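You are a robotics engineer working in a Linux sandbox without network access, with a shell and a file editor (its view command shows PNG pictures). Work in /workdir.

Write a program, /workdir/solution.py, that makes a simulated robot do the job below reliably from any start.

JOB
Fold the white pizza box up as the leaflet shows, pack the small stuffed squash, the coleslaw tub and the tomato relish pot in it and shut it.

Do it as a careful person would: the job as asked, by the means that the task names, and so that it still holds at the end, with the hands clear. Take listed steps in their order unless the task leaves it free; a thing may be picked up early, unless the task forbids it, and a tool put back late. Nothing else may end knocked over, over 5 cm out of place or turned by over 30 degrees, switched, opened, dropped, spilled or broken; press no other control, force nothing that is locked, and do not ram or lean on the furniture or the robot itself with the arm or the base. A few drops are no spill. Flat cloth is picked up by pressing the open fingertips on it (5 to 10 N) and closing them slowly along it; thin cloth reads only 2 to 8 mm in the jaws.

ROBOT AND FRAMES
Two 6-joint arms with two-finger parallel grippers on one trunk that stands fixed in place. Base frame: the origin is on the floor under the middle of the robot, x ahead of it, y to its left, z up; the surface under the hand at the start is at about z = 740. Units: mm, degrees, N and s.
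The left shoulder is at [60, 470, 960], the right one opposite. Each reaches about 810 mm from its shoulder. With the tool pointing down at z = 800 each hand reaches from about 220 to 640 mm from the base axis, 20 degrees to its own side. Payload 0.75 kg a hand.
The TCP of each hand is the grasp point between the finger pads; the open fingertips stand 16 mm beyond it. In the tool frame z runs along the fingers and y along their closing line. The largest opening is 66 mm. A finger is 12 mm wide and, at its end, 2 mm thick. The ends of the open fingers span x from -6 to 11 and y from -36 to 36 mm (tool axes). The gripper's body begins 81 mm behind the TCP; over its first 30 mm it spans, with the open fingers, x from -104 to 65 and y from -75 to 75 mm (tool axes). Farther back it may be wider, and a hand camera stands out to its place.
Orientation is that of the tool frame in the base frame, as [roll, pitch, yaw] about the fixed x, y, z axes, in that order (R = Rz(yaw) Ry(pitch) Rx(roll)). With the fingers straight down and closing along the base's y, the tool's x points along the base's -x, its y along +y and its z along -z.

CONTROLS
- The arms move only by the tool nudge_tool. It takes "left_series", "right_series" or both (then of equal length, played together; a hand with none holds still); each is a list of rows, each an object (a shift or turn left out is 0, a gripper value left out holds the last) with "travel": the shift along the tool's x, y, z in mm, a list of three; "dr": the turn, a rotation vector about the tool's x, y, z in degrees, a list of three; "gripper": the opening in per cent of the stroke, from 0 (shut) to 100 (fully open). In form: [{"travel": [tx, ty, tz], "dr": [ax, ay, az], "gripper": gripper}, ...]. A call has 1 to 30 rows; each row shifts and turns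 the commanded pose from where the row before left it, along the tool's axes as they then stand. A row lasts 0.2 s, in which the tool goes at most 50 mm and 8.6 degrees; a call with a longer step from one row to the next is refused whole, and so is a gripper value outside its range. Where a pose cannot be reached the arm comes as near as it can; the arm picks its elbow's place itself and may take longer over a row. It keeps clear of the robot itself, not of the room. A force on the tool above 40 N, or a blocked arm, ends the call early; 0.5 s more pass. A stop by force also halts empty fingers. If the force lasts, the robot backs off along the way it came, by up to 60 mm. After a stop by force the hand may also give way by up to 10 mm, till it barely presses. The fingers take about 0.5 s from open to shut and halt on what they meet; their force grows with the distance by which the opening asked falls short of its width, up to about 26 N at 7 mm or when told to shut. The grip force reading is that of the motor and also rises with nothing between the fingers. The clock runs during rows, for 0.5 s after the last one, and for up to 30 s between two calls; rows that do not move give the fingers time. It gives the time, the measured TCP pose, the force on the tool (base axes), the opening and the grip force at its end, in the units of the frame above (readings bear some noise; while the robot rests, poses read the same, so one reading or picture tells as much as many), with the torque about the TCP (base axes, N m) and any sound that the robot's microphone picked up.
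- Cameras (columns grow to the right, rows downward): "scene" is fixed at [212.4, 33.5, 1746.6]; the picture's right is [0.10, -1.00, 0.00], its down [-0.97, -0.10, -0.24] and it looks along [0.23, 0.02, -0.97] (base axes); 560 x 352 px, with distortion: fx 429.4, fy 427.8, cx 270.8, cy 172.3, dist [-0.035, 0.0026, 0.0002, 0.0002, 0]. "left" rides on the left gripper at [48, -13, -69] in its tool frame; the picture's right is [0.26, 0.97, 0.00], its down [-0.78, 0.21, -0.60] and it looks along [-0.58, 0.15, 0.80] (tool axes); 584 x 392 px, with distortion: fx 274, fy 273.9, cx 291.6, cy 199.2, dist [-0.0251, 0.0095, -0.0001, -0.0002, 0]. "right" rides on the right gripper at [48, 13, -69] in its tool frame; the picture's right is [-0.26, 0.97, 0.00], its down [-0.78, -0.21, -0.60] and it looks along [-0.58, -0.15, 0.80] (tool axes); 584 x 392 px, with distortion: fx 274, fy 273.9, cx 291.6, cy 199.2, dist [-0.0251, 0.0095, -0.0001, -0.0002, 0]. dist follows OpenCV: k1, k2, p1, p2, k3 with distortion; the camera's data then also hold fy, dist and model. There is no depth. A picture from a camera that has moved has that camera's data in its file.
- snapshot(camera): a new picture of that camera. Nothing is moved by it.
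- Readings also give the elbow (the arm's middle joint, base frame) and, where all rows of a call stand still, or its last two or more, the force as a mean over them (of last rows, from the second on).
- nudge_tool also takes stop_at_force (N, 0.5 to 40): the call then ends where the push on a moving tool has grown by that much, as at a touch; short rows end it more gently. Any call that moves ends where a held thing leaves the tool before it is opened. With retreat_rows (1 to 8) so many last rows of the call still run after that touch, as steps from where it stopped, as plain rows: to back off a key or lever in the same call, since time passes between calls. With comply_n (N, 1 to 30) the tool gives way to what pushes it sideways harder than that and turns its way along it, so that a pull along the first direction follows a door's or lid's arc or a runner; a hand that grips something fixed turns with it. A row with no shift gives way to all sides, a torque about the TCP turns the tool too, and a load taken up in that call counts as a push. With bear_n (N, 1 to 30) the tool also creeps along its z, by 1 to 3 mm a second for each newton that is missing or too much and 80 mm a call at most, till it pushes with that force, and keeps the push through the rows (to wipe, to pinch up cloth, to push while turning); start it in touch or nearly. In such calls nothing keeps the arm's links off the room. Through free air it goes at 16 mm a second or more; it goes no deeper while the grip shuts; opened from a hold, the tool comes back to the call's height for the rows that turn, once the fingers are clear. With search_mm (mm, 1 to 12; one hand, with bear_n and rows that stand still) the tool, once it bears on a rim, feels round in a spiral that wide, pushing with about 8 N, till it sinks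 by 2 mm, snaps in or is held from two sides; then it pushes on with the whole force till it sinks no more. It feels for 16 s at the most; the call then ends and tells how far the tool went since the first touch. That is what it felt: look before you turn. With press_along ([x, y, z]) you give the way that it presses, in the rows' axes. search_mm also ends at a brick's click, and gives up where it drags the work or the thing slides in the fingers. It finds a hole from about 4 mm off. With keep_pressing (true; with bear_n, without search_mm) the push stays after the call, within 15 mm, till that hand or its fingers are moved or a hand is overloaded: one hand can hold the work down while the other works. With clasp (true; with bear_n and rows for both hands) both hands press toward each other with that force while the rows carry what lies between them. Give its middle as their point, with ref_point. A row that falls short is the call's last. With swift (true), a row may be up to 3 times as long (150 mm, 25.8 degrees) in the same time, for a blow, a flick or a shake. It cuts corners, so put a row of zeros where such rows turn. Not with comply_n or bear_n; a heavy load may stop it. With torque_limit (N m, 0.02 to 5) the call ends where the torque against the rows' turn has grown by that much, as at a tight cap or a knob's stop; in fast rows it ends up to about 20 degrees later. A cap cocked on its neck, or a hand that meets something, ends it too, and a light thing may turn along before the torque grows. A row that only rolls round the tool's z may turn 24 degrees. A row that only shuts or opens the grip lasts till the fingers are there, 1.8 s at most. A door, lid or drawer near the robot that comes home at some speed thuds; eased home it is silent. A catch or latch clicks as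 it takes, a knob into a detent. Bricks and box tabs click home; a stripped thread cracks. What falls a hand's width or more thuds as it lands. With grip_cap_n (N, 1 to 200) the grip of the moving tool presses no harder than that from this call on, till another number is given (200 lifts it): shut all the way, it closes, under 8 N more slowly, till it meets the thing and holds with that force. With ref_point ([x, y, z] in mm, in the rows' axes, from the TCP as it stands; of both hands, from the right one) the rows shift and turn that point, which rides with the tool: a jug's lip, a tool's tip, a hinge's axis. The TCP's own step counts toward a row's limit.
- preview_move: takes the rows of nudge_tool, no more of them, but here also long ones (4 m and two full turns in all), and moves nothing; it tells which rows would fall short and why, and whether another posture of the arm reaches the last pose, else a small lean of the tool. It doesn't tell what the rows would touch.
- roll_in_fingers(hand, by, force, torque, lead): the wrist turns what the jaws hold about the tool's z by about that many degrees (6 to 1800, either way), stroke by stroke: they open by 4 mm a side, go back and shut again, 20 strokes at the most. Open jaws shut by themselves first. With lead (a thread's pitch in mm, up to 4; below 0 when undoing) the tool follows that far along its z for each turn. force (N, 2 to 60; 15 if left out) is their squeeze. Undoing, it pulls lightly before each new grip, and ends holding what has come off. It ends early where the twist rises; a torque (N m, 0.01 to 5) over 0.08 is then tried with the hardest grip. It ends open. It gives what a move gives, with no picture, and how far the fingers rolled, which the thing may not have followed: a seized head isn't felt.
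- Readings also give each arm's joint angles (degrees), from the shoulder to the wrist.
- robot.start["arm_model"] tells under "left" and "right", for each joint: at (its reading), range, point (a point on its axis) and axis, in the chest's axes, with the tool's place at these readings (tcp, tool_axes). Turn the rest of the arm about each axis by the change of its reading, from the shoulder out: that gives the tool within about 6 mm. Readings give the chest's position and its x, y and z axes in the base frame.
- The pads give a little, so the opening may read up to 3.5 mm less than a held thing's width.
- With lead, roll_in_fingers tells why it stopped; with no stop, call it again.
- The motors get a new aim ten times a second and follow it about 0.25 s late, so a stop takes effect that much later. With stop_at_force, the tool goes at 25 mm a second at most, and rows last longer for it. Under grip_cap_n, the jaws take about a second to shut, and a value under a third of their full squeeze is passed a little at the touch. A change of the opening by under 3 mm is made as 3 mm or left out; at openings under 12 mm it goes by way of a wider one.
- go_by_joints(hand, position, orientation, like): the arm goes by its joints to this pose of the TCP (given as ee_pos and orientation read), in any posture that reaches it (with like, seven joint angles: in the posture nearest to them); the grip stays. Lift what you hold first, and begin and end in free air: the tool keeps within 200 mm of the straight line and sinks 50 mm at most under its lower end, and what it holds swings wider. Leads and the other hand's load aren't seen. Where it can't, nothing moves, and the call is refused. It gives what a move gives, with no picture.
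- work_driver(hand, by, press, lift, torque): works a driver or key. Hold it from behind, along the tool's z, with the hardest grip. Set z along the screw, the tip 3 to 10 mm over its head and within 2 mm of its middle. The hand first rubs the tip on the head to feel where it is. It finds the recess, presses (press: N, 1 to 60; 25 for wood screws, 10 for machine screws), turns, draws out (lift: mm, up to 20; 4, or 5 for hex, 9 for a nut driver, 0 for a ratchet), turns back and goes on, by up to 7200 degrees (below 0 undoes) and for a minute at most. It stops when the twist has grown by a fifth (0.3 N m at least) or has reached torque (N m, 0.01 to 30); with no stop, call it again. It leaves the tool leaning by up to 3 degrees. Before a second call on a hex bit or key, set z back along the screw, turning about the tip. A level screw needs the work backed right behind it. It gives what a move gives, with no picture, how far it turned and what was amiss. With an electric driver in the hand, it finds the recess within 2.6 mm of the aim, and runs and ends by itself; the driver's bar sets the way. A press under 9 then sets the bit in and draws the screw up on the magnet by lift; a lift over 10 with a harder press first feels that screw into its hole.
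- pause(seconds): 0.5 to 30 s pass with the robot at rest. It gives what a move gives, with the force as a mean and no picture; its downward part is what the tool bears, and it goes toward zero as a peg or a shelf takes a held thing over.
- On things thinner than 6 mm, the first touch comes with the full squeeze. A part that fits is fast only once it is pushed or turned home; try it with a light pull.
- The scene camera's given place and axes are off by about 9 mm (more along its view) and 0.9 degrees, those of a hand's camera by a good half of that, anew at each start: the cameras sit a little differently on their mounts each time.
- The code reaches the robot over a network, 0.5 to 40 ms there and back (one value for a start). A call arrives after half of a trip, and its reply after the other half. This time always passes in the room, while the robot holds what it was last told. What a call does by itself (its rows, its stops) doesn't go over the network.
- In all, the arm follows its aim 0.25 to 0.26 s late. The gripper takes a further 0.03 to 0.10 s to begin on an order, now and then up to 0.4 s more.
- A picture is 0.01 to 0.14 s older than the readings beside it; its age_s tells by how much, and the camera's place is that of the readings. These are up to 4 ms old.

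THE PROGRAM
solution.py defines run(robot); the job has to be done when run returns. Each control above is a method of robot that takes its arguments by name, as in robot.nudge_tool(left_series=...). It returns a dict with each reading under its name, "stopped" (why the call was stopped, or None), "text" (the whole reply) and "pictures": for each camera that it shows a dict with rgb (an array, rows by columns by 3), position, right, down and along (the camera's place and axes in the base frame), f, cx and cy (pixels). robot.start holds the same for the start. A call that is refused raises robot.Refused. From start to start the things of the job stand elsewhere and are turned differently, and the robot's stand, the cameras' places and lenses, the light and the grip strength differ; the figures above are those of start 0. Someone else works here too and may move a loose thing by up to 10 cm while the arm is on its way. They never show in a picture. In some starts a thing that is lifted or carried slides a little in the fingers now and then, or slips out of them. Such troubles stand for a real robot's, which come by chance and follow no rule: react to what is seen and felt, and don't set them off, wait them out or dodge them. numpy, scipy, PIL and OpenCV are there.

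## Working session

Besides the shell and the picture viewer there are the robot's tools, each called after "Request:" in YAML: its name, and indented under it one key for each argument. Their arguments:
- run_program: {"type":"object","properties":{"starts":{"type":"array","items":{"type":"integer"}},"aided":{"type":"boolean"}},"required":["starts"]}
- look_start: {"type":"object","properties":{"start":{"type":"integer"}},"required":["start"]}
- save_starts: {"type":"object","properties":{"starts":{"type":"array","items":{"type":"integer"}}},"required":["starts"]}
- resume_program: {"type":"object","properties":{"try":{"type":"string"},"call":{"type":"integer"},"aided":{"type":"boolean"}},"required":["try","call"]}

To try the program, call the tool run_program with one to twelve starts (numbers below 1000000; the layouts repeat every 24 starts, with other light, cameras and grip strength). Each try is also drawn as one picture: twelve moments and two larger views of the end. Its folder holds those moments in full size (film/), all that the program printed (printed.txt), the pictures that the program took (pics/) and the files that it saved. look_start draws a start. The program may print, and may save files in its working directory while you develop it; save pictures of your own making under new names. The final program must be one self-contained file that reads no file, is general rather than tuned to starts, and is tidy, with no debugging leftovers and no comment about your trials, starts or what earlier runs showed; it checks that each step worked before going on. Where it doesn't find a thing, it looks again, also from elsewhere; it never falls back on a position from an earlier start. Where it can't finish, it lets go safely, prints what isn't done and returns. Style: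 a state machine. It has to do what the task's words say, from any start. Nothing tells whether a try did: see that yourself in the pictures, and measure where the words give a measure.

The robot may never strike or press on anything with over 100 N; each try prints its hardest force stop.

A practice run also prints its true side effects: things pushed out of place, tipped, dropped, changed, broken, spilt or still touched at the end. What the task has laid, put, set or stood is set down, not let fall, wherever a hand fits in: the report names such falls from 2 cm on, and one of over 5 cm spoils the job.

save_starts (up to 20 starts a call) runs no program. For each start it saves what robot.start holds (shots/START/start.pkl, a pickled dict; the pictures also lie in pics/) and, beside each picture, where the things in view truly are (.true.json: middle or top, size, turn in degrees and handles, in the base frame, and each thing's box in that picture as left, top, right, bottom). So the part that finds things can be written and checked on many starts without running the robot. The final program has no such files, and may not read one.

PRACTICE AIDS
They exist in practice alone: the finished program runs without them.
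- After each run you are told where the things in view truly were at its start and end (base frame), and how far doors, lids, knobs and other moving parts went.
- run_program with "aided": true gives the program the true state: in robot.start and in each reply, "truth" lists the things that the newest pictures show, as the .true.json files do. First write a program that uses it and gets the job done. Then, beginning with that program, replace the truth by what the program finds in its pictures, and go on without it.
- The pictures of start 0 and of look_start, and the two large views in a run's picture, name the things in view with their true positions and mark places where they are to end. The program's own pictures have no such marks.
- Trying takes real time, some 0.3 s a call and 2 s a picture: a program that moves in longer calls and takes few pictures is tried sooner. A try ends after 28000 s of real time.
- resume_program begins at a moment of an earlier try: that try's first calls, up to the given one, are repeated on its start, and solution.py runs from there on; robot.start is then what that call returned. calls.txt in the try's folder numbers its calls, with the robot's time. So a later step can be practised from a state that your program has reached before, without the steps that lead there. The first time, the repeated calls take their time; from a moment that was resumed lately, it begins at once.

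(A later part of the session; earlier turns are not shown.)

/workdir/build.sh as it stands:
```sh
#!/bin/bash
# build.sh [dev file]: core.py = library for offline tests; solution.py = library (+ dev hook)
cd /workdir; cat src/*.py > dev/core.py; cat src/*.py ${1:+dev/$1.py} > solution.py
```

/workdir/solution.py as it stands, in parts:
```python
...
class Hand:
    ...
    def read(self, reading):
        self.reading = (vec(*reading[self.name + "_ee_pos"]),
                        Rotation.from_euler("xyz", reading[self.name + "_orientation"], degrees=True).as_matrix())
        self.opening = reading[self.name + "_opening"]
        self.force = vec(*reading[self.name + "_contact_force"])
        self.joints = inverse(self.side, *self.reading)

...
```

View /workdir/runs/099_start23/film.png

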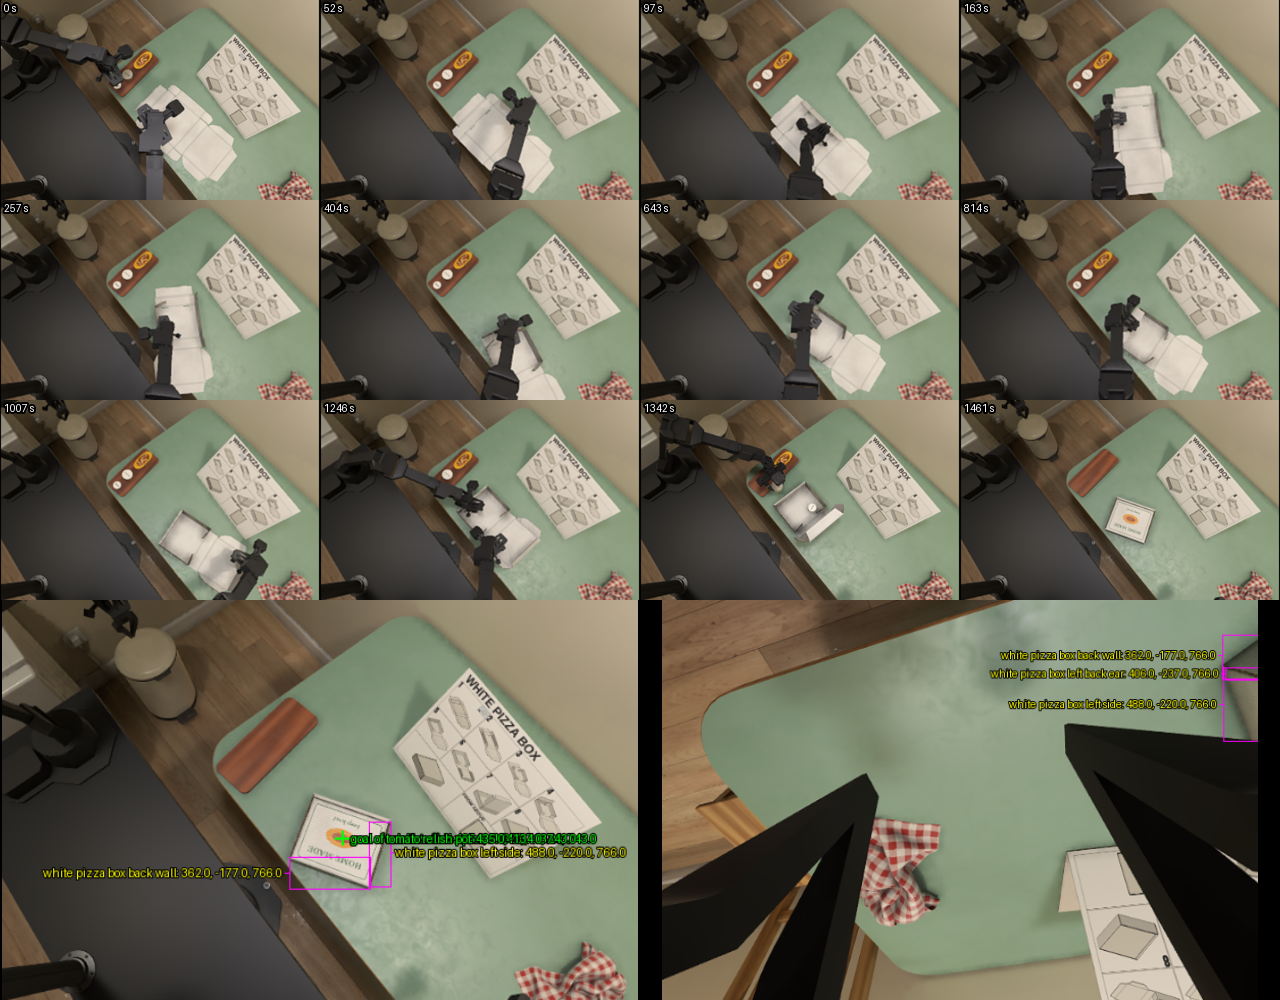

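```bash
cd /workdir; python3 sum.py 099 | grep -v END | sed 's/|[0-9]*//g' | sed 's/.*FRONT  *FRONT/F/' | cut -c1-900 | sed 's/^\([0-9]*\)  SURVEY.*ROLL/\1 ROLL/' | head -40
```

```text
0 ROLL wt Sh 14 wt 14 25 wt 25 43 wt 43 81 81  FRONT fw 14 fw 31  FRONT fw ? 49  FRONT >S341,-181,0 >S335,-182,0 Loc Sh Sh <click, click>  EARS Sec Sec  FLAPS fl 20 fl 64 fl 103 >S460,-50,-29 fwg 19 fwg 44 >S506,-24,-19 nw 18 nw 50  LID >S411,-88,-10 Rai  PACK re:.00(1,0) co:.00(1,-0) sq:.81(-2,-3) >S359,8,-11 Pac re:.00(3,3) Pac co:.00(16,1) Pac sq:.00(1,-1)  LID >S402,-137,-62 Cla 79 ? 79 ?  LID Pre 91  HANDS "PRINT The box is folded, packed and shut" 
F fw ? 51  FRONT Loc Sh <click, click> ffe=78[est 89]  EARS Sec ffe=78[est 89] Sec ffe=78[est 89]  FLAPS nw ffe=78[est 89] 19 nw ffe=78[est 89] 19[est 14] 50 fl ffe=78[est 89] 21 fl ffe=78[est 89] 68 fl ffe=78[est 89] 103 >S487,-155,-45 fwg 6[est 14] fwg 6[est 14] 6[est 12] 45  LID >S417,-100,-5 Rai  PACK re:.97(-2,-8) co:.95(-3,-8) sq:.92(-6,-10) Pac!24 re:.97(-2,-1) Pac co:.89(-4,-1) Pac sq:.84(-6,-0) ? re:.46(-183,32) co:.36(-199,-28) sq:.45(130,186)  LID >S410,-132,-55 ? Cla 81 ?  LID Pre 92  HANDS "PRINT The box is folded, packed and shut" 
16 ROLL wt 14 wt 14 27 wt 27 27 43 wt 43 ? 78 78  FRONT fw 16 fw 32  FRONT fw ? nfe=79[est 55] 48  FRONT Loc nfe=79[est 55] Sh <click, click>  EARS Sec Sec  FLAPS fl 22 fl 64 fl 103 >S422,-40,-24 fwg 21 fwg 42 >S468,-18,-15 nw 20 nw 53  LID >S353,-77,-6 Rai ?  PACK re:.00(3,-0) co:.00(4,-1) sq:.82(8,-2) >S326,-5,-87 nw=48[est 38] Pac re:.96(2,-6) ? Pac co:.00(4,-2) ? Pac sq:.98(0,-6) ?  LID >S354,-68,-46 bw=38[est 48] ? nw=48[est 38] Cla nw=48[est 38] 81 bw=91[est 55] 81[est 42]  LID Pre 91  HANDS "PRINT The box is folded, packed and shut" 
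19 ROLL wt 16 16 wt 25 wt 25 40 wt 40 78 78  FRONT fw 17 fw ? 32  FRONT fw ? 51  FRONT Loc Sh Sh <click, click>  EARS Sec Sec  FLAPS fl 21 fl 64 fl 103 >S371,-420,24 fwg ? 21 fwg ? 50 nw 21[est 16] nw 21[est 15] 49  LID >S371,-142,-5 ? Rai bw=84[est 48]  PACK re:.00(4,-2) co:.00(2,-4) sq:.80(-1,-6) Pac re:.94(4,-1) >S353,-82,-6 ? Pac co:.93(6,-3) Pac sq:.98(1,-3)  LID >S366,-161,-66 ? Cla 78 ?  LID Pre 93  HANDS "PRINT The box is folded, packed and shut" 
20 ROLL >S444,-156,35 wt 14 wt 14 24 wt 24 31 wt 31 79 79  FRONT fw 14 fw 29  FRONT fw ? 51  FRONT Loc <click, click>  EARS Sec Sec  FLAPS >S455,-80,2 nw 6 nw 22 nw 47 fl 0 "the card did not come up" fl 0 "the card did not come up" fl S40 0 "the card did not come up" fl 19 fl 42 fl 72 fl 103 >S464,-76,-26 fwg 18 fwg 48  LID >S418,-94,-7 ERR(-0.5,9.7,1.3) Rai ERR(-3.4,9.4,0.4) bw=85[est 46] ERR(1.9,9.4,0.3)  PACK re:.99(-4,-2) co:.00(-5,1) sq:.80(-10,5) >S397,-14,-2 Pac re:.80(3,9) "the relish pot is not quite where it was" Pac re:.96(-1,8) Pac co:.00(-3,8) Pac sq:.87(-7,9)  LID >S423,-118,-62 Cla 79 ?  LID Pre 92  HANDS "PRINT The box is folded, packed and shut" 
21 ROLL wt 12 12 wt 22 wt 22 26 wt 26 36 wt 36 ? 74 74  FRONT fw 15 fw 30  FRONT fw ? 48  FRONT >S324,-181,1 ? Loc Sh <click, click>  EARS Sec Sec  FLAPS fl 21 fl 65 fl 103 >S455,-52,-26 fwg 2[est 10] fwg 2[est 11] 2[est 8] 41 fwg 54 >S461,8,-7 nw 14 nw 47  LID >S404,-78,-9 Rai fwg=54[est 39]  PACK re:.97(-3,-3) co:.00(-0,-2) sq:.76(-4,-2) >S354,-31,-12 fwg=54[est 39] Pac re:.86(4,-0) fwg=54[est 43] Pac co:.00(2,-1) fwg=54[est 43] Pac sq:.99(-3,-2) fwg=54[est 43]  LID >S403,-129,-61 fwg=54[est 39] ERR(32.4,0.9,0.5) fwg=54[est 39] Cla "the box was not where it had been" Cla 78 ? 78 ?  LID Pre 90  HANDS "PRINT The box is folded, packed and shut" 
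F fw iw=20[est 9] ? 49  FRONT >S421,-197,14 Loc <click, click>  EARS Sec Sec  FLAPS nw 19 nw 49[est 41] 49 fl 18 fl 42 fl 74 fl 103 >S428,-42,-23 fwg 0[est 9] fwg 0[est 10] 0[est 7] 0[est 13] fwg 0[est 13] 0[est 10] 0[est 15] fwg 0[est 14] 0[est 12] 3[est 19] fwg 3[est 16] 3[est 14] 23 fwg iw=98[est 88] 44  LID >S438,-77,5 Rai ?  PACK re:.00(-2,-2) co:.00(-3,-2) sq:.79(-6,-4) Pac re:.99(-2,-4) Pac co:.65(-2,-2) "the coleslaw tub is not where it was" co:.00(-2,-2) sq:.80(-6,-4) Pac co:.91(-3,-6) Pac sq:.97(-6,-4)  LID >S428,-130,-60 Cla 78 ? 78 ?  LID Pre 92  HANDS "PRINT The box is folded, packed and shut" 
27 ROLL >S457,-201,39 wt 14 wt 14 23 wt 23 33 wt 33 77 77  FRONT fw 15 fw 31  FRONT fw ? Sh 50  FRONT Loc Sh <click, click>  EARS Sec Sec  FLAPS >S445,-74,-3 fwg 0[est 10] fwg 0[est 11] 0[est 10] 0[est 14] fwg 0[est 14] ? 0[est 15] "the card did not come up" fwg 0[est 12] 0[est 10] 1[est 13] "the card did not come up" fwg 1[est 11] 1[est 7] 21 fwg 49 nw 20 nw 50 fl 20 fl 65 fl 103  LID Rai bw=87[est 46]  PACK re:.00(1,-4) co:.00(0,-3) sq:.78(-4,-6) >S366,17,-5 Pac re:.00(2,-2) Pac co:.00(3,-3) Pac sq:.00(-1,-5)  LID >S411,-122,-55 ? Cla 81 ? 81 ?  LID Pre 92  HANDS "PRINT The box is folded, packed and shut" 
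32 ROLL >S375,-186,17 wt 16 wt 16 29 wt 29 75 75  FRONT fw 15 fw ? 26  FRONT fw ? 49  FRONT Loc Sh Sh <click, click> nfe=78[est 89]  EARS Sec nfe=78[est 89] Sec  FLAPS fl 21 fl 69 fl 103 >S352,-359,35 ? nw 21 nw 52 fwg ? 22 fwg ? 43  LID >S341,-160,-5 Rai  PACK re:.00(0,0) co:.00(0,0) sq:.80(-4,-2) >S348,-53,-8 Pac!7 re:.91(5,2) Pac co:.00(4,3) Pac sq:.99(-1,-0)  LID >S369,-155,-68 Cla 76 ? 76 ?  LID Pre wt=91[est 81] 91  HANDS "PRINT The box is folded, packed and shut" 
33 ROLL >S398,-245,-3 wt 16 16 wt 27 27 wt 40 wt 40 73  FRONT fw 13 fw 30  FRONT fw Sh 50  FRONT Loc Sh Sh <click, click>  EARS Sec Sec  FLAPS fl 20 fl 64 fl 103 >S346,-434,17 fwg ? 0[est 8] fwg 0[est 6] ? 18 fwg 18 ? 49 nw 20 nw 20 51  LID >S359,-134,-2 Rai bw=91[est 46] ? bw=91[est 49]  PACK re:.00(2,-0) co:.00(2,-1) sq:.80(-2,-4) Pac re:.97(-0,4) Pac co:.99(3,2) Pac sq:.79(-4,-3)  LID >S363,-180,-65 Cla 74 ? 74 ?  LID Pre 90  HANDS "PRINT The box is folded, packed and shut" 
37 ROLL wt 16 16 wt 16 30 wt 30 78 78  FRONT fw 16 fw ? 32  FRONT fw 50  FRONT Loc <click, click>  EARS Sec Sec  FLAPS fl 20 fl 63 fl 103 >S380,-259,37 nw 21 nw 45 fwg 16 fwg 16 46  LID >S377,-137,-4 Rai wt=91[est 81]  PACK re:.99(0,-4) co:.00(-0,-3) sq:.80(4,-1) >S359,18,-87 fwg=50[est 38] Pac re:.00(0,-2) fwg=50[est 39] Pac co:.87(-1,-2) fwg=50[est 40] Pac sq:.99(-3,-3) fwg=50[est 40]  LID >S383,-162,-66 fwg=50[est 38] Cla 79 bw=91[est 55] 79[est 42] 79 ?  LID Pre wt=91[est 81] 91  HANDS "PRINT The box is folded, packed and shut" 
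46 ROLL >S364,-264,-4 wt 15 wt 15 27 wt 27 45 wt 45 77 77  FRONT fw 16 fw 30  FRONT fw ? 50  FRONT Loc Sh <click, click>  EARS Sec Sec  FLAPS fl 21 fl 67 fl 103 >S347,-428,17 ? ? nw 20 nw ? 51 fwg ? 22[est 8] 22[est 13] fwg 22[est 13] 22[est 14] 53  LID >S304,-190,7 Rai ? bw=77[est 50]  PACK re:.00(-6,1) co:.00(-6,2) sq:.83(-10,-1) Pac!21 re:.00(-6,3) Pac co:.00(-6,4) >S314,-152,-5 Pac sq:.82(-10,2)  LID >S328,-196,-75 nbe=87[est 98] Cla!24 nw=52[est 38] 80 bw=90[est 55] 80[est 42]  LID Pre wt=91[est 81] 90  HANDS "PRINT The box is folded, packed and shut" 
```

```bash
cd /workdir; ./build.sh; python3 -c "import ast;ast.parse(open('solution.py').read())"; tail -3 solution.py; grep -c "" solution.py
```

```text
def run(robot):
    Job(robot).run()
2383
```

Request:
run_program:
  starts: [48,49,50,52,53,55,58,59,60,62,63,66]

```text
start 48: the program ran to its end; ended at 1065 s after 667 calls; force stops 3, the hardest at 40 N; side effects: none; picture: runs/100_start48/film.png
truly, at the start (base frame, mm): white pizza box middle [437.0, -16.0, 741.0], turned 175.0 degrees; small stuffed squash middle [590.0, 323.0, 768.0], turned -76.0 degrees; white pizza box inside top [437.0, -17.0, 743.0], turned 175.0 degrees; coleslaw tub middle [473.0, 294.0, 769.0], turned -76.0 degrees; tomato relish pot middle [399.0, 275.0, 765.0], turned -76.0 degrees; white pizza box right side middle [311.0, -5.0, 741.0], turned to 0.0 degrees (shut 90.0, open 0.0); white pizza box right back ear middle [302.0, -115.0, 741.0], turned to 0.0 degrees (shut 90.0, open 0.0); cherry cheese board middle [517.0, 305.0, 745.0], turned -76.0 degrees; white pizza box right front ear middle [321.0, 107.0, 741.0], turned to -0.0 degrees (shut 90.0, open 0.0); white pizza box back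 wall middle [428.0, -127.0, 741.0], turned to -0.0 degrees (shut 90.0, open 0.0); white pizza box inner wall middle [451.0, 150.0, 741.0], turned to -0.0 degrees (shut 90.0, open 0.0); white pizza box right lid wing middle [303.0, -226.0, 741.0], turned to 0.0 degrees (shut 90.0, open 0.0); white pizza box wall top middle [449.0, 123.0, 741.0], turned to -0.0 degrees (shut 90.0, open 0.0); white pizza box front wall middle [446.0, 95.0, 741.0], turned to -0.0 degrees (shut 90.0, open 0.0); white pizza box lid middle [419.0, -232.0, 741.0], turned to 0.0 degrees (shut 90.0, open 0.0); white pizza box left side middle [563.0, -26.0, 741.0], turned to 0.0 degrees (shut 90.0, open 0.0)
truly, at the end (base frame, mm): white pizza box middle [410.0, -138.0, 741.0], turned 120.0 degrees; small stuffed squash middle [390.0, -98.0, 761.0], turned -59.0 degrees; white pizza box inside top [409.0, -139.0, 743.0], turned 120.0 degrees; coleslaw tub middle [453.0, -162.0, 762.0], turned 113.0 degrees; tomato relish pot middle [396.0, -193.0, 758.0], turned 149.0 degrees; checked napkin middle [603.0, -654.0, 760.0], its own corners [[695.0, -612.0, 741.0], [656.0, -704.0, 741.0], [617.0, -771.0, 756.0], [504.0, -533.0, 741.0]], 30% lying open; white pizza box left back ear middle [380.0, -241.0, 765.0], turned to 101.2 degrees (shut 90.0, open 0.0); cherry cheese board middle [517.0, 305.0, 745.0], turned -76.0 degrees; white pizza box left side middle [461.0, -226.0, 766.0], turned to 91.0 degrees (shut 90.0, open 0.0); white pizza box back wall middle [335.0, -182.0, 766.0], turned to 89.5 degrees (shut 90.0, open 0.0)
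truly, parts that move: white pizza box right side turns from 90 (shut) to 0 (open) degrees: 0 at the start, 0 to 148.3 on the way, 90.7 at the end; white pizza box right back ear turns from 90 (shut) to 0 (open) degrees: 0 at the start, -28.5 to 172 on the way, 101.1 at the end; white pizza box right front ear turns from 90 (shut) to 0 (open) degrees: -0 at the start, -28.1 to 107.5 on the way, 89.6 at the end; white pizza box back wall turns from 90 (shut) to 0 (open) degrees: -0 at the start, -0.3 to 90.9 on the way, 89.5 at the end; white pizza box inner wall turns from 90 (shut) to 0 (open) degrees: -0 at the start, -1.9 to 107.3 on the way, 94.3 at the end; white pizza box right lid wing turns from 90 (shut) to 0 (open) degrees: 0 at the start, 0 to 95.6 on the way, 88 at the end; white pizza box wall top turns from 90 (shut) to 0 (open) degrees: -0 at the start, -0 to 134 on the way, 84.8 at the end; white pizza box front wall turns from 90 (shut) to 0 (open) degrees: -0 at the start, -0.2 to 90.5 on the way, 89.4 at the end
The box is folded, packed and shut.

start 49: the program ran to its end; ended at 1142 s after 731 calls; force stops 1, the hardest at 44 N; side effects: none; picture: runs/100_start49/film.png
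truly, at the start (base frame, mm): white pizza box middle [479.0, -153.0, 741.0], turned -169.0 degrees; small stuffed squash middle [706.0, 208.0, 768.0], turned -76.0 degrees; white pizza box inside top [480.0, -154.0, 743.0], turned -169.0 degrees; coleslaw tub middle [590.0, 180.0, 769.0], turned -76.0 degrees; tomato relish pot middle [515.0, 162.0, 765.0], turned -76.0 degrees; white pizza box right side middle [356.0, -177.0, 741.0], turned to 0.0 degrees (shut 90.0, open 0.0); white pizza box right front ear middle [334.0, -67.0, 741.0], turned to -0.0 degrees (shut 90.0, open 0.0); white pizza box front wall middle [458.0, -44.0, 741.0], turned to -0.0 degrees (shut 90.0, open 0.0); white pizza box wall top middle [452.0, -16.0, 741.0], turned to -0.0 degrees (shut 90.0, open 0.0); white pizza box inner wall middle [447.0, 11.0, 741.0], turned to -0.0 degrees (shut 90.0, open 0.0); white pizza box right back ear middle [378.0, -286.0, 741.0], turned to 0.0 degrees (shut 90.0, open 0.0); white pizza box back wall middle [501.0, -262.0, 741.0], turned to -0.0 degrees (shut 90.0, open 0.0); white pizza box left side middle [603.0, -128.0, 741.0], turned to 0.0 degrees (shut 90.0, open 0.0); white pizza box left front ear middle [581.0, -18.0, 741.0], turned to -0.0 degrees (shut 90.0, open 0.0); white pizza box left back ear middle [625.0, -237.0, 741.0], turned to 0.0 degrees (shut 90.0, open 0.0); white pizza box right lid wing middle [409.0, -392.0, 741.0], turned to 0.0 degrees (shut 90.0, open 0.0)
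truly, at the end (base frame, mm): white pizza box middle [431.0, -133.0, 741.0], turned 120.0 degrees; small stuffed squash middle [405.0, -94.0, 761.0], turned 120.0 degrees; white pizza box inside top [430.0, -133.0, 743.0], turned 120.0 degrees; coleslaw tub middle [480.0, -153.0, 762.0], turned 142.0 degrees; tomato relish pot middle [419.0, -182.0, 758.0], turned -152.0 degrees; white pizza box left back ear middle [401.0, -236.0, 765.0], turned to 100.2 degrees (shut 90.0, open 0.0); white pizza box left side middle [482.0, -220.0, 766.0], turned to 91.1 degrees (shut 90.0, open 0.0); white pizza box back wall middle [357.0, -176.0, 766.0], turned to 90.3 degrees (shut 90.0, open 0.0)
truly, parts that move: white pizza box right side turns from 90 (shut) to 0 (open) degrees: 0 at the start, 0 to 148.8 on the way, 89.7 at the end; white pizza box right front ear turns from 90 (shut) to 0 (open) degrees: -0 at the start, -30.1 to 123.9 on the way, 89.6 at the end; white pizza box front wall turns from 90 (shut) to 0 (open) degrees: -0 at the start, -0.3 to 90.5 on the way, 89.5 at the end; white pizza box wall top turns from 90 (shut) to 0 (open) degrees: -0 at the start, -0 to 131 on the way, 81.6 at the end; white pizza box inner wall turns from 90 (shut) to 0 (open) degrees: -0 at the start, -1.1 to 108.3 on the way, 97.4 at the end; white pizza box right back ear turns from 90 (shut) to 0 (open) degrees: 0 at the start, -30.6 to 170.9 on the way, 99.6 at the end; white pizza box back wall turns from 90 (shut) to 0 (open) degrees: -0 at the start, -1.3 to 91.1 on the way, 90.3 at the end; white pizza box left side turns from 90 (shut) to 0 (open) degrees: 0 at the start, 0 to 148.7 on the way, 91.1 at the end
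The box is folded, packed and shut.

start 50: the program ran to its end; ended at 1105 s after 678 calls; force stops 0; side effects: none; picture: runs/100_start50/film.png
truly, at the start (base frame, mm): white pizza box middle [383.0, -87.0, 741.0], turned 176.0 degrees; small stuffed squash middle [542.0, 233.0, 768.0], turned -89.0 degrees; white pizza box inside top [383.0, -88.0, 743.0], turned 176.0 degrees; coleslaw tub middle [422.0, 231.0, 769.0], turned -89.0 degrees; tomato relish pot middle [345.0, 229.0, 765.0], turned -89.0 degrees; cherry cheese board middle [467.0, 231.0, 745.0], turned -89.0 degrees; white pizza box right side middle [258.0, -78.0, 741.0], turned to 0.0 degrees (shut 90.0, open 0.0); white pizza box back wall middle [376.0, -198.0, 741.0], turned to -0.0 degrees (shut 90.0, open 0.0); white pizza box right back ear middle [250.0, -188.0, 741.0], turned to 0.0 degrees (shut 90.0, open 0.0); white pizza box front wall middle [391.0, 24.0, 741.0], turned to -0.0 degrees (shut 90.0, open 0.0); white pizza box right front ear middle [266.0, 34.0, 741.0], turned to -0.0 degrees (shut 90.0, open 0.0); white pizza box left side middle [509.0, -95.0, 741.0], turned to 0.0 degrees (shut 90.0, open 0.0); white pizza box wall top middle [393.0, 52.0, 741.0], turned to -0.0 degrees (shut 90.0, open 0.0); white pizza box left back ear middle [502.0, -206.0, 741.0], turned to 0.0 degrees (shut 90.0, open 0.0); white pizza box lid middle [369.0, -303.0, 741.0], turned to 0.0 degrees (shut 90.0, open 0.0); white pizza box right lid wing middle [253.0, -299.0, 741.0], turned to 0.0 degrees (shut 90.0, open 0.0)
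truly, at the end (base frame, mm): white pizza box middle [418.0, -134.0, 741.0], turned 123.0 degrees; small stuffed squash middle [382.0, -102.0, 761.0], turned 122.0 degrees; white pizza box inside top [417.0, -135.0, 743.0], turned 123.0 degrees; coleslaw tub middle [462.0, -155.0, 762.0], turned 112.0 degrees; tomato relish pot middle [405.0, -191.0, 758.0], turned 149.0 degrees; white pizza box left back ear middle [392.0, -239.0, 765.0], turned to 99.0 degrees (shut 90.0, open 0.0); checked napkin middle [603.0, -705.0, 760.0], its own corners [[695.0, -662.0, 741.0], [656.0, -754.0, 741.0], [617.0, -821.0, 756.0], [504.0, -583.0, 741.0]], 30% lying open; cherry cheese board middle [467.0, 231.0, 745.0], turned -89.0 degrees; white pizza box left side middle [473.0, -219.0, 766.0], turned to 91.1 degrees (shut 90.0, open 0.0); white pizza box back wall middle [345.0, -181.0, 766.0], turned to 88.4 degrees (shut 90.0, open 0.0)
truly, parts that move: white pizza box right side turns from 90 (shut) to 0 (open) degrees: 0 at the start, 0 to 148.4 on the way, 90 at the end; white pizza box back wall turns from 90 (shut) to 0 (open) degrees: -0 at the start, -0.8 to 91.3 on the way, 88.4 at the end; white pizza box right back ear turns from 90 (shut) to 0 (open) degrees: 0 at the start, -29 to 168.1 on the way, 96.4 at the end; white pizza box front wall turns from 90 (shut) to 0 (open) degrees: -0 at the start, -0.2 to 90.5 on the way, 89.5 at the end; white pizza box right front ear turns from 90 (shut) to 0 (open) degrees: -0 at the start, -28.5 to 124.9 on the way, 89.6 at the end; white pizza box left side turns from 90 (shut) to 0 (open) degrees: 0 at the start, 0 to 148.4 on the way, 91.1 at the end; white pizza box wall top turns from 90 (shut) to 0 (open) degrees: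 -0 at the start, -0 to 137.2 on the way, 83.1 at the end; white pizza box left back ear turns from 90 (shut) to 0 (open) degrees: 0 at the start, -28.7 to 170.2 on the way, 99 at the end
pack: the squash did not stay in the fingers
pack: the squash did not stay in the fingers
The box is folded, packed and shut.

start 52: the program ran to its end; ended at 1019 s after 627 calls; force stops 3, the hardest at 40 N; side effects: none; picture: runs/100_start52/film.png
truly, at the start (base frame, mm): white pizza box middle [427.0, -85.0, 741.0], turned 163.0 degrees; small stuffed squash middle [495.0, 248.0, 768.0], turned -71.0 degrees; white pizza box inside top [426.0, -87.0, 743.0], turned 163.0 degrees; coleslaw tub middle [381.0, 209.0, 769.0], turned -71.0 degrees; tomato relish pot middle [308.0, 185.0, 765.0], turned -71.0 degrees; white pizza box right back ear middle [274.0, -153.0, 741.0], turned to 0.0 degrees (shut 90.0, open 0.0); white pizza box right side middle [307.0, -47.0, 741.0], turned to 0.0 degrees (shut 90.0, open 0.0); white pizza box back wall middle [394.0, -191.0, 741.0], turned to -0.0 degrees (shut 90.0, open 0.0); white pizza box right lid wing middle [250.0, -261.0, 741.0], turned to 0.0 degrees (shut 90.0, open 0.0); white pizza box lid middle [362.0, -292.0, 741.0], turned to 0.0 degrees (shut 90.0, open 0.0); white pizza box right front ear middle [340.0, 60.0, 741.0], turned to -0.0 degrees (shut 90.0, open 0.0); white pizza box front wall middle [460.0, 21.0, 741.0], turned to -0.0 degrees (shut 90.0, open 0.0); white pizza box left back ear middle [514.0, -228.0, 741.0], turned to 0.0 degrees (shut 90.0, open 0.0); white pizza box left side middle [547.0, -123.0, 741.0], turned to 0.0 degrees (shut 90.0, open 0.0); white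 pizza box wall top middle [469.0, 48.0, 741.0], turned to -0.0 degrees (shut 90.0, open 0.0); cherry cheese board middle [424.0, 224.0, 745.0], turned -71.0 degrees
truly, at the end (base frame, mm): white pizza box middle [394.0, -129.0, 741.0], turned 123.0 degrees; small stuffed squash middle [364.0, -99.0, 761.0], turned 123.0 degrees; white pizza box inside top [393.0, -130.0, 743.0], turned 123.0 degrees; coleslaw tub middle [441.0, -153.0, 762.0], turned 126.0 degrees; tomato relish pot middle [385.0, -190.0, 758.0], turned 156.0 degrees; checked napkin middle [553.0, -705.0, 760.0], its own corners [[645.0, -662.0, 741.0], [606.0, -754.0, 741.0], [567.0, -821.0, 756.0], [454.0, -583.0, 741.0]], 30% lying open; white pizza box left back ear middle [368.0, -235.0, 766.0], turned to 96.7 degrees (shut 90.0, open 0.0); cherry cheese board middle [424.0, 224.0, 745.0], turned -71.0 degrees; white pizza box left side middle [450.0, -214.0, 766.0], turned to 89.4 degrees (shut 90.0, open 0.0); white pizza box back wall middle [322.0, -176.0, 766.0], turned to 90.5 degrees (shut 90.0, open 0.0)
truly, parts that move: white pizza box right back ear turns from 90 (shut) to 0 (open) degrees: 0 at the start, -24.1 to 168.3 on the way, 98.3 at the end; white pizza box right side turns from 90 (shut) to 0 (open) degrees: 0 at the start, 0 to 146.5 on the way, 90.6 at the end; white pizza box back wall turns from 90 (shut) to 0 (open) degrees: -0 at the start, -1 to 90.8 on the way, 90.5 at the end; white pizza box right lid wing turns from 90 (shut) to 0 (open) degrees: 0 at the start, 0 to 92.7 on the way, 88 at the end; white pizza box lid turns from 90 (shut) to 0 (open) degrees: 0 at the start, -0.5 to 90.6 on the way, 90.6 at the end; white pizza box right front ear turns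 from 90 (shut) to 0 (open) degrees: -0 at the start, -23.8 to 102.5 on the way, 89.6 at the end; white pizza box front wall turns from 90 (shut) to 0 (open) degrees: -0 at the start, -0.2 to 90.4 on the way, 89.5 at the end; white pizza box left back ear turns from 90 (shut) to 0 (open) degrees: 0 at the start, -25.3 to 165.9 on the way, 96.7 at the end
The box is folded, packed and shut.

start 53: the program ran to its end; ended at 1024 s after 634 calls; force stops 2, the hardest at 40 N; side effects: none; picture: runs/100_start53/film.png
truly, at the start (base frame, mm): white pizza box middle [357.0, -168.0, 741.0], turned -178.0 degrees; small stuffed squash middle [456.0, 114.0, 768.0], turned -104.0 degrees; white pizza box inside top [357.0, -170.0, 743.0], turned -178.0 degrees; coleslaw tub middle [340.0, 142.0, 769.0], turned -104.0 degrees; tomato relish pot middle [265.0, 160.0, 765.0], turned -104.0 degrees; cherry cheese board middle [384.0, 131.0, 745.0], turned -104.0 degrees; white pizza box left side middle [483.0, -164.0, 741.0], turned to 0.0 degrees (shut 90.0, open 0.0); white pizza box front wall middle [353.0, -57.0, 741.0], turned to -0.0 degrees (shut 90.0, open 0.0); white pizza box back wall middle [361.0, -280.0, 741.0], turned to -0.0 degrees (shut 90.0, open 0.0); white pizza box wall top middle [352.0, -29.0, 741.0], turned to -0.0 degrees (shut 90.0, open 0.0); white pizza box left front ear middle [479.0, -51.0, 741.0], turned to -0.0 degrees (shut 90.0, open 0.0); white pizza box right side middle [231.0, -173.0, 741.0], turned to 0.0 degrees (shut 90.0, open 0.0); white pizza box left back ear middle [487.0, -274.0, 741.0], turned to 0.0 degrees (shut 90.0, open 0.0); white pizza box inner wall middle [351.0, -2.0, 741.0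], turned to -0.0 degrees (shut 90.0, open 0.0); white pizza box right front ear middle [227.0, -61.0, 741.0], turned to -0.0 degrees (shut 90.0, open 0.0); white pizza box right back ear middle [235.0, -284.0, 741.0], turned to 0.0 degrees (shut 90.0, open 0.0)
truly, at the end (base frame, mm): white pizza box middle [381.0, -164.0, 741.0], turned 111.0 degrees; small stuffed squash middle [357.0, -127.0, 761.0], turned 109.0 degrees; white pizza box inside top [379.0, -164.0, 743.0], turned 111.0 degrees; coleslaw tub middle [417.0, -196.0, 762.0], turned 120.0 degrees; tomato relish pot middle [356.0, -218.0, 758.0], turned 64.0 degrees; white pizza box left back ear middle [331.0, -262.0, 766.0], turned to 95.1 degrees (shut 90.0, open 0.0); white pizza box left lid wing middle [413.0, -256.0, 769.0], turned to 87.8 degrees (shut 90.0, open 0.0); white pizza box left side middle [417.0, -259.0, 766.0], turned to 89.5 degrees (shut 90.0, open 0.0); checked napkin middle [503.0, -805.0, 760.0], its own corners [[595.0, -762.0, 741.0], [556.0, -854.0, 741.0], [517.0, -921.0, 756.0], [404.0, -683.0, 741.0]], 30% lying open; white pizza box back wall middle [300.0, -194.0, 766.0], turned to 90.1 degrees (shut 90.0, open 0.0); white pizza box lid middle [376.0, -166.0, 788.0], turned to 91.7 degrees (shut 90.0, open 0.0)
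truly, parts that move: white pizza box left side turns from 90 (shut) to 0 (open) degrees: 0 at the start, 0 to 144.8 on the way, 89.5 at the end; white pizza box front wall turns from 90 (shut) to 0 (open) degrees: -0 at the start, -0.2 to 91.6 on the way, 89.4 at the end; white pizza box back wall turns from 90 (shut) to 0 (open) degrees: -0 at the start, -0.7 to 90.7 on the way, 90.1 at the end; white pizza box wall top turns from 90 (shut) to 0 (open) degrees: -0 at the start, -0.1 to 131.7 on the way, 86.6 at the end; white pizza box left front ear turns from 90 (shut) to 0 (open) degrees: -0 at the start, -19.4 to 127.2 on the way, 89.6 at the end; white pizza box right side turns from 90 (shut) to 0 (open) degrees: 0 at the start, 0 to 146 on the way, 90.2 at the end; white pizza box left back ear turns from 90 (shut) to 0 (open) degrees: 0 at the start, -19.7 to 162.5 on the way, 95.1 at the end; white pizza box inner wall turns from 90 (shut) to 0 (open) degrees: -0 at the start, -2.3 to 107.7 on the way, 92.5 at the end
The box is folded, packed and shut.

start 55: the program ran to its end; ended at 1063 s after 650 calls; force stops 1, the hardest at 40 N; side effects: none; picture: runs/100_start55/film.png
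truly, at the start (base frame, mm): white pizza box middle [320.0, -24.0, 741.0], turned 179.0 degrees; small stuffed squash middle [415.0, 276.0, 768.0], turned 88.0 degrees; white pizza box inside top [319.0, -26.0, 743.0], turned 179.0 degrees; coleslaw tub middle [535.0, 273.0, 769.0], turned 88.0 degrees; tomato relish pot middle [612.0, 271.0, 765.0], turned 88.0 degrees; white pizza box front wall middle [322.0, 87.0, 741.0], turned to -0.0 degrees (shut 90.0, open 0.0); white pizza box right side middle [193.0, -22.0, 741.0], turned to -0.0 degrees (shut 90.0, open 0.0); white pizza box wall top middle [322.0, 115.0, 741.0], turned to -0.0 degrees (shut 90.0, open 0.0); white pizza box right front ear middle [196.0, 91.0, 741.0], turned to -0.0 degrees (shut 90.0, open 0.0); white pizza box inner wall middle [323.0, 143.0, 741.0], turned to -0.0 degrees (shut 90.0, open 0.0); white pizza box back wall middle [318.0, -135.0, 741.0], turned to -0.0 degrees (shut 90.0, open 0.0); white pizza box right back ear middle [192.0, -132.0, 741.0], turned to 0.0 degrees (shut 90.0, open 0.0); white pizza box left side middle [446.0, -26.0, 741.0], turned to 0.0 degrees (shut 90.0, open 0.0); white pizza box left front ear middle [448.0, 86.0, 741.0], turned to -0.0 degrees (shut 90.0, open 0.0); white pizza box left back ear middle [443.0, -137.0, 741.0], turned to 0.0 degrees (shut 90.0, open 0.0); cherry cheese board middle [490.0, 274.0, 745.0], turned 88.0 degrees
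truly, at the end (base frame, mm): white pizza box middle [379.0, -125.0, 741.0], turned 116.0 degrees; small stuffed squash middle [353.0, -91.0, 761.0], turned -64.0 degrees; white pizza box inside top [378.0, -126.0, 743.0], turned 116.0 degrees; coleslaw tub middle [422.0, -149.0, 762.0], turned -102.0 degrees; tomato relish pot middle [369.0, -177.0, 758.0], turned -24.0 degrees; checked napkin middle [553.0, -705.0, 760.0], its own corners [[645.0, -662.0, 741.0], [606.0, -754.0, 741.0], [567.0, -821.0, 756.0], [454.0, -583.0, 741.0]], 30% lying open; white pizza box left back ear middle [341.0, -227.0, 766.0], turned to 98.2 degrees (shut 90.0, open 0.0); cherry cheese board middle [490.0, 274.0, 745.0], turned 88.0 degrees; white pizza box left side middle [424.0, -217.0, 766.0], turned to 89.3 degrees (shut 90.0, open 0.0); white pizza box back wall middle [301.0, -163.0, 766.0], turned to 90.5 degrees (shut 90.0, open 0.0)
truly, parts that move: white pizza box front wall turns from 90 (shut) to 0 (open) degrees: -0 at the start, -0.2 to 90.5 on the way, 89.4 at the end; white pizza box right side turns from 90 (shut) to 0 (open) degrees: -0 at the start, -0 to 148 on the way, 90.3 at the end; white pizza box wall top turns from 90 (shut) to 0 (open) degrees: -0 at the start, -0 to 132.3 on the way, 87.1 at the end; white pizza box right front ear turns from 90 (shut) to 0 (open) degrees: -0 at the start, -27.8 to 115.9 on the way, 89.6 at the end; white pizza box inner wall turns from 90 (shut) to 0 (open) degrees: -0 at the start, -2.3 to 109.9 on the way, 92 at the end; white pizza box back wall turns from 90 (shut) to 0 (open) degrees: -0 at the start, -0.8 to 90.8 on the way, 90.5 at the end; white pizza box right back ear turns from 90 (shut) to 0 (open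) degrees: 0 at the start, -27.8 to 169.9 on the way, 99.4 at the end; white pizza box left side turns from 90 (shut) to 0 (open) degrees: 0 at the start, 0 to 147.3 on the way, 89.3 at the end
The box is folded, packed and shut.

start 58: the program ran to its end; ended at 1172 s after 691 calls; force stops 0; side effects: none; picture: runs/100_start58/film.png
truly, at the start (base frame, mm): white pizza box middle [411.0, -145.0, 741.0], turned 175.0 degrees; small stuffed squash middle [485.0, 149.0, 768.0], turned -89.0 degrees; white pizza box inside top [411.0, -147.0, 743.0], turned 175.0 degrees; coleslaw tub middle [365.0, 147.0, 769.0], turned -89.0 degrees; tomato relish pot middle [288.0, 146.0, 765.0], turned -89.0 degrees; white pizza box right side middle [286.0, -133.0, 741.0], turned to 0.0 degrees (shut 90.0, open 0.0); cherry cheese board middle [410.0, 148.0, 745.0], turned -89.0 degrees; white pizza box right front ear middle [296.0, -21.0, 741.0], turned to -0.0 degrees (shut 90.0, open 0.0); white pizza box right back ear middle [275.0, -244.0, 741.0], turned to 0.0 degrees (shut 90.0, open 0.0); white pizza box front wall middle [422.0, -35.0, 741.0], turned to -0.0 degrees (shut 90.0, open 0.0); white pizza box back wall middle [401.0, -256.0, 741.0], turned to -0.0 degrees (shut 90.0, open 0.0); white pizza box wall top middle [424.0, -7.0, 741.0], turned to -0.0 degrees (shut 90.0, open 0.0); white pizza box inner wall middle [427.0, 20.0, 741.0], turned to -0.0 degrees (shut 90.0, open 0.0); white pizza box left side middle [537.0, -157.0, 741.0], turned to 0.0 degrees (shut 90.0, open 0.0); white pizza box right lid wing middle [275.0, -354.0, 741.0], turned to 0.0 degrees (shut 90.0, open 0.0); white pizza box lid middle [391.0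, -362.0, 741.0], turned to 0.0 degrees (shut 90.0, open 0.0)
truly, at the end (base frame, mm): white pizza box middle [364.0, -117.0, 741.0], turned 127.0 degrees; small stuffed squash middle [331.0, -87.0, 761.0], turned 127.0 degrees; white pizza box inside top [363.0, -118.0, 743.0], turned 127.0 degrees; coleslaw tub middle [412.0, -134.0, 762.0], turned 173.0 degrees; tomato relish pot middle [355.0, -170.0, 758.0], turned 117.0 degrees; white pizza box left back ear middle [345.0, -225.0, 766.0], turned to 97.7 degrees (shut 90.0, open 0.0); checked napkin middle [553.0, -804.0, 760.0], its own corners [[645.0, -762.0, 741.0], [606.0, -854.0, 741.0], [567.0, -921.0, 756.0], [454.0, -683.0, 741.0]], 30% lying open; white pizza box left side middle [425.0, -199.0, 766.0], turned to 89.2 degrees (shut 90.0, open 0.0); white pizza box back wall middle [295.0, -169.0, 766.0], turned to 90.4 degrees (shut 90.0, open 0.0)
truly, parts that move: white pizza box right side turns from 90 (shut) to 0 (open) degrees: 0 at the start, 0 to 146.5 on the way, 90 at the end; white pizza box right front ear turns from 90 (shut) to 0 (open) degrees: -0 at the start, -24.1 to 126 on the way, 89.6 at the end; white pizza box right back ear turns from 90 (shut) to 0 (open) degrees: 0 at the start, -24.4 to 167.4 on the way, 97.4 at the end; white pizza box front wall turns from 90 (shut) to 0 (open) degrees: -0 at the start, -0.2 to 90.5 on the way, 89.4 at the end; white pizza box back wall turns from 90 (shut) to 0 (open) degrees: -0 at the start, -0.2 to 90.8 on the way, 90.4 at the end; white pizza box wall top turns from 90 (shut) to 0 (open) degrees: -0 at the start, -0 to 137.9 on the way, 83.9 at the end; white pizza box inner wall turns from 90 (shut) to 0 (open) degrees: -0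 at the start, -2.5 to 100.6 on the way, 95.2 at the end; white pizza box left side turns from 90 (shut) to 0 (open) degrees: 0 at the start, 0 to 148.2 on the way, 89.2 at the end
The box is folded, packed and shut.

start 59: the program ran to its end; ended at 1005 s after 633 calls; force stops 1, the hardest at 40 N; side effects: none; picture: runs/100_start59/film.png
truly, at the start (base frame, mm): white pizza box middle [427.0, -154.0, 741.0], turned 176.0 degrees; small stuffed squash middle [672.0, 142.0, 768.0], turned -87.0 degrees; white pizza box inside top [426.0, -156.0, 743.0], turned 176.0 degrees; coleslaw tub middle [552.0, 136.0, 769.0], turned -87.0 degrees; tomato relish pot middle [475.0, 132.0, 765.0], turned -87.0 degrees; white pizza box right side middle [301.0, -145.0, 741.0], turned to 0.0 degrees (shut 90.0, open 0.0); white pizza box right back ear middle [293.0, -255.0, 741.0], turned to 0.0 degrees (shut 90.0, open 0.0); white pizza box right front ear middle [309.0, -33.0, 741.0], turned to -0.0 degrees (shut 90.0, open 0.0); white pizza box inner wall middle [439.0, 12.0, 741.0], turned to -0.0 degrees (shut 90.0, open 0.0); white pizza box back wall middle [418.0, -265.0, 741.0], turned to -0.0 degrees (shut 90.0, open 0.0); white pizza box wall top middle [437.0, -15.0, 741.0], turned to -0.0 degrees (shut 90.0, open 0.0); white pizza box front wall middle [435.0, -43.0, 741.0], turned to -0.0 degrees (shut 90.0, open 0.0); white pizza box right lid wing middle [294.0, -365.0, 741.0], turned to 0.0 degrees (shut 90.0, open 0.0); white pizza box lid middle [410.0, -371.0, 741.0], turned to 0.0 degrees (shut 90.0, open 0.0); white pizza box left side middle [552.0, -164.0, 741.0], turned to 0.0 degrees (shut 90.0, open 0.0); cherry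 cheese board middle [597.0, 138.0, 745.0], turned -87.0 degrees
truly, at the end (base frame, mm): white pizza box middle [392.0, -114.0, 741.0], turned 131.0 degrees; small stuffed squash middle [359.0, -84.0, 761.0], turned 130.0 degrees; white pizza box inside top [391.0, -115.0, 743.0], turned 131.0 degrees; coleslaw tub middle [443.0, -126.0, 762.0], turned -172.0 degrees; tomato relish pot middle [387.0, -179.0, 758.0], turned -172.0 degrees; white pizza box left back ear middle [379.0, -223.0, 766.0], turned to 96.2 degrees (shut 90.0, open 0.0); white pizza box back wall middle [326.0, -170.0, 766.0], turned to 90.0 degrees (shut 90.0, open 0.0); white pizza box left side middle [458.0, -191.0, 766.0], turned to 89.2 degrees (shut 90.0, open 0.0); checked napkin middle [603.0, -805.0, 760.0], its own corners [[695.0, -762.0, 741.0], [656.0, -854.0, 741.0], [617.0, -921.0, 756.0], [504.0, -683.0, 741.0]], 30% lying open
truly, parts that move: white pizza box right side turns from 90 (shut) to 0 (open) degrees: 0 at the start, 0 to 148.4 on the way, 90.5 at the end; white pizza box right back ear turns from 90 (shut) to 0 (open) degrees: 0 at the start, -28.9 to 169.2 on the way, 98.4 at the end; white pizza box right front ear turns from 90 (shut) to 0 (open) degrees: -0 at the start, -28.5 to 113.6 on the way, 89.6 at the end; white pizza box inner wall turns from 90 (shut) to 0 (open) degrees: -0 at the start, -2.1 to 110.9 on the way, 95.9 at the end; white pizza box back wall turns from 90 (shut) to 0 (open) degrees: -0 at the start, -1.3 to 90.8 on the way, 90 at the end; white pizza box wall top turns from 90 (shut) to 0 (open) degrees: -0 at the start, -0.1 to 133.9 on the way, 83.2 at the end; white pizza box front wall turns from 90 (shut) to 0 (open)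 degrees: -0 at the start, -0.2 to 90.4 on the way, 89.5 at the end; white pizza box right lid wing turns from 90 (shut) to 0 (open) degrees: 0 at the start, 0 to 94.1 on the way, 88 at the end
The box is folded, packed and shut.

start 60: the program ran to its end; ended at 1022 s after 638 calls; force stops 0; side effects: none; picture: runs/100_start60/film.png
truly, at the start (base frame, mm): white pizza box middle [422.0, -164.0, 741.0], turned -180.0 degrees; small stuffed squash middle [593.0, 152.0, 768.0], turned -86.0 degrees; white pizza box inside top [422.0, -165.0, 743.0], turned -180.0 degrees; coleslaw tub middle [473.0, 145.0, 769.0], turned -86.0 degrees; tomato relish pot middle [396.0, 140.0, 765.0], turned -86.0 degrees; white pizza box right side middle [296.0, -164.0, 741.0], turned to -0.0 degrees (shut 90.0, open 0.0); white pizza box right front ear middle [296.0, -52.0, 741.0], turned to -0.0 degrees (shut 90.0, open 0.0); white pizza box front wall middle [422.0, -53.0, 741.0], turned to -0.0 degrees (shut 90.0, open 0.0); white pizza box wall top middle [421.0, -25.0, 741.0], turned to -0.0 degrees (shut 90.0, open 0.0); white pizza box right back ear middle [296.0, -275.0, 741.0], turned to 0.0 degrees (shut 90.0, open 0.0); white pizza box inner wall middle [421.0, 3.0, 741.0], turned to -0.0 degrees (shut 90.0, open 0.0); white pizza box back wall middle [422.0, -275.0, 741.0], turned to -0.0 degrees (shut 90.0, open 0.0); white pizza box left side middle [548.0, -163.0, 741.0], turned to 0.0 degrees (shut 90.0, open 0.0); white pizza box left front ear middle [548.0, -51.0, 741.0], turned to -0.0 degrees (shut 90.0, open 0.0); white pizza box right lid wing middle [306.0, -385.0, 741.0], turned to 0.0 degrees (shut 90.0, open 0.0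); cherry cheese board middle [518.0, 147.0, 745.0], turned -86.0 degrees
truly, at the end (base frame, mm): white pizza box middle [430.0, -131.0, 741.0], turned 118.0 degrees; small stuffed squash middle [404.0, -95.0, 761.0], turned 118.0 degrees; white pizza box inside top [429.0, -132.0, 743.0], turned 118.0 degrees; coleslaw tub middle [475.0, -151.0, 762.0], turned -179.0 degrees; tomato relish pot middle [416.0, -187.0, 758.0], turned 100.0 degrees; white pizza box left back ear middle [395.0, -233.0, 766.0], turned to 98.5 degrees (shut 90.0, open 0.0); white pizza box left lid wing middle [474.0, -218.0, 768.0], turned to 87.9 degrees (shut 90.0, open 0.0); white pizza box left side middle [478.0, -220.0, 766.0], turned to 90.1 degrees (shut 90.0, open 0.0); white pizza box back wall middle [354.0, -171.0, 766.0], turned to 90.1 degrees (shut 90.0, open 0.0)
truly, parts that move: white pizza box right side turns from 90 (shut) to 0 (open) degrees: -0 at the start, -0 to 147.3 on the way, 90.5 at the end; white pizza box right front ear turns from 90 (shut) to 0 (open) degrees: -0 at the start, -26.2 to 129.7 on the way, 89.6 at the end; white pizza box front wall turns from 90 (shut) to 0 (open) degrees: -0 at the start, -0.2 to 90.5 on the way, 89.4 at the end; white pizza box wall top turns from 90 (shut) to 0 (open) degrees: -0 at the start, -0.1 to 144.4 on the way, 89.5 at the end; white pizza box right back ear turns from 90 (shut) to 0 (open) degrees: 0 at the start, -26.6 to 170.1 on the way, 99.9 at the end; white pizza box inner wall turns from 90 (shut) to 0 (open) degrees: -0 at the start, -3 to 105 on the way, 89.6 at the end; white pizza box back wall turns from 90 (shut) to 0 (open) degrees: -0 at the start, -0.9 to 90.8 on the way, 90.1 at the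 end; white pizza box left side turns from 90 (shut) to 0 (open) degrees: 0 at the start, 0 to 148.3 on the way, 90.1 at the end
The box is folded, packed and shut.

start 62: the program ran to its end; ended at 1195 s after 741 calls; force stops 0; side effects: none; picture: runs/100_start62/film.png
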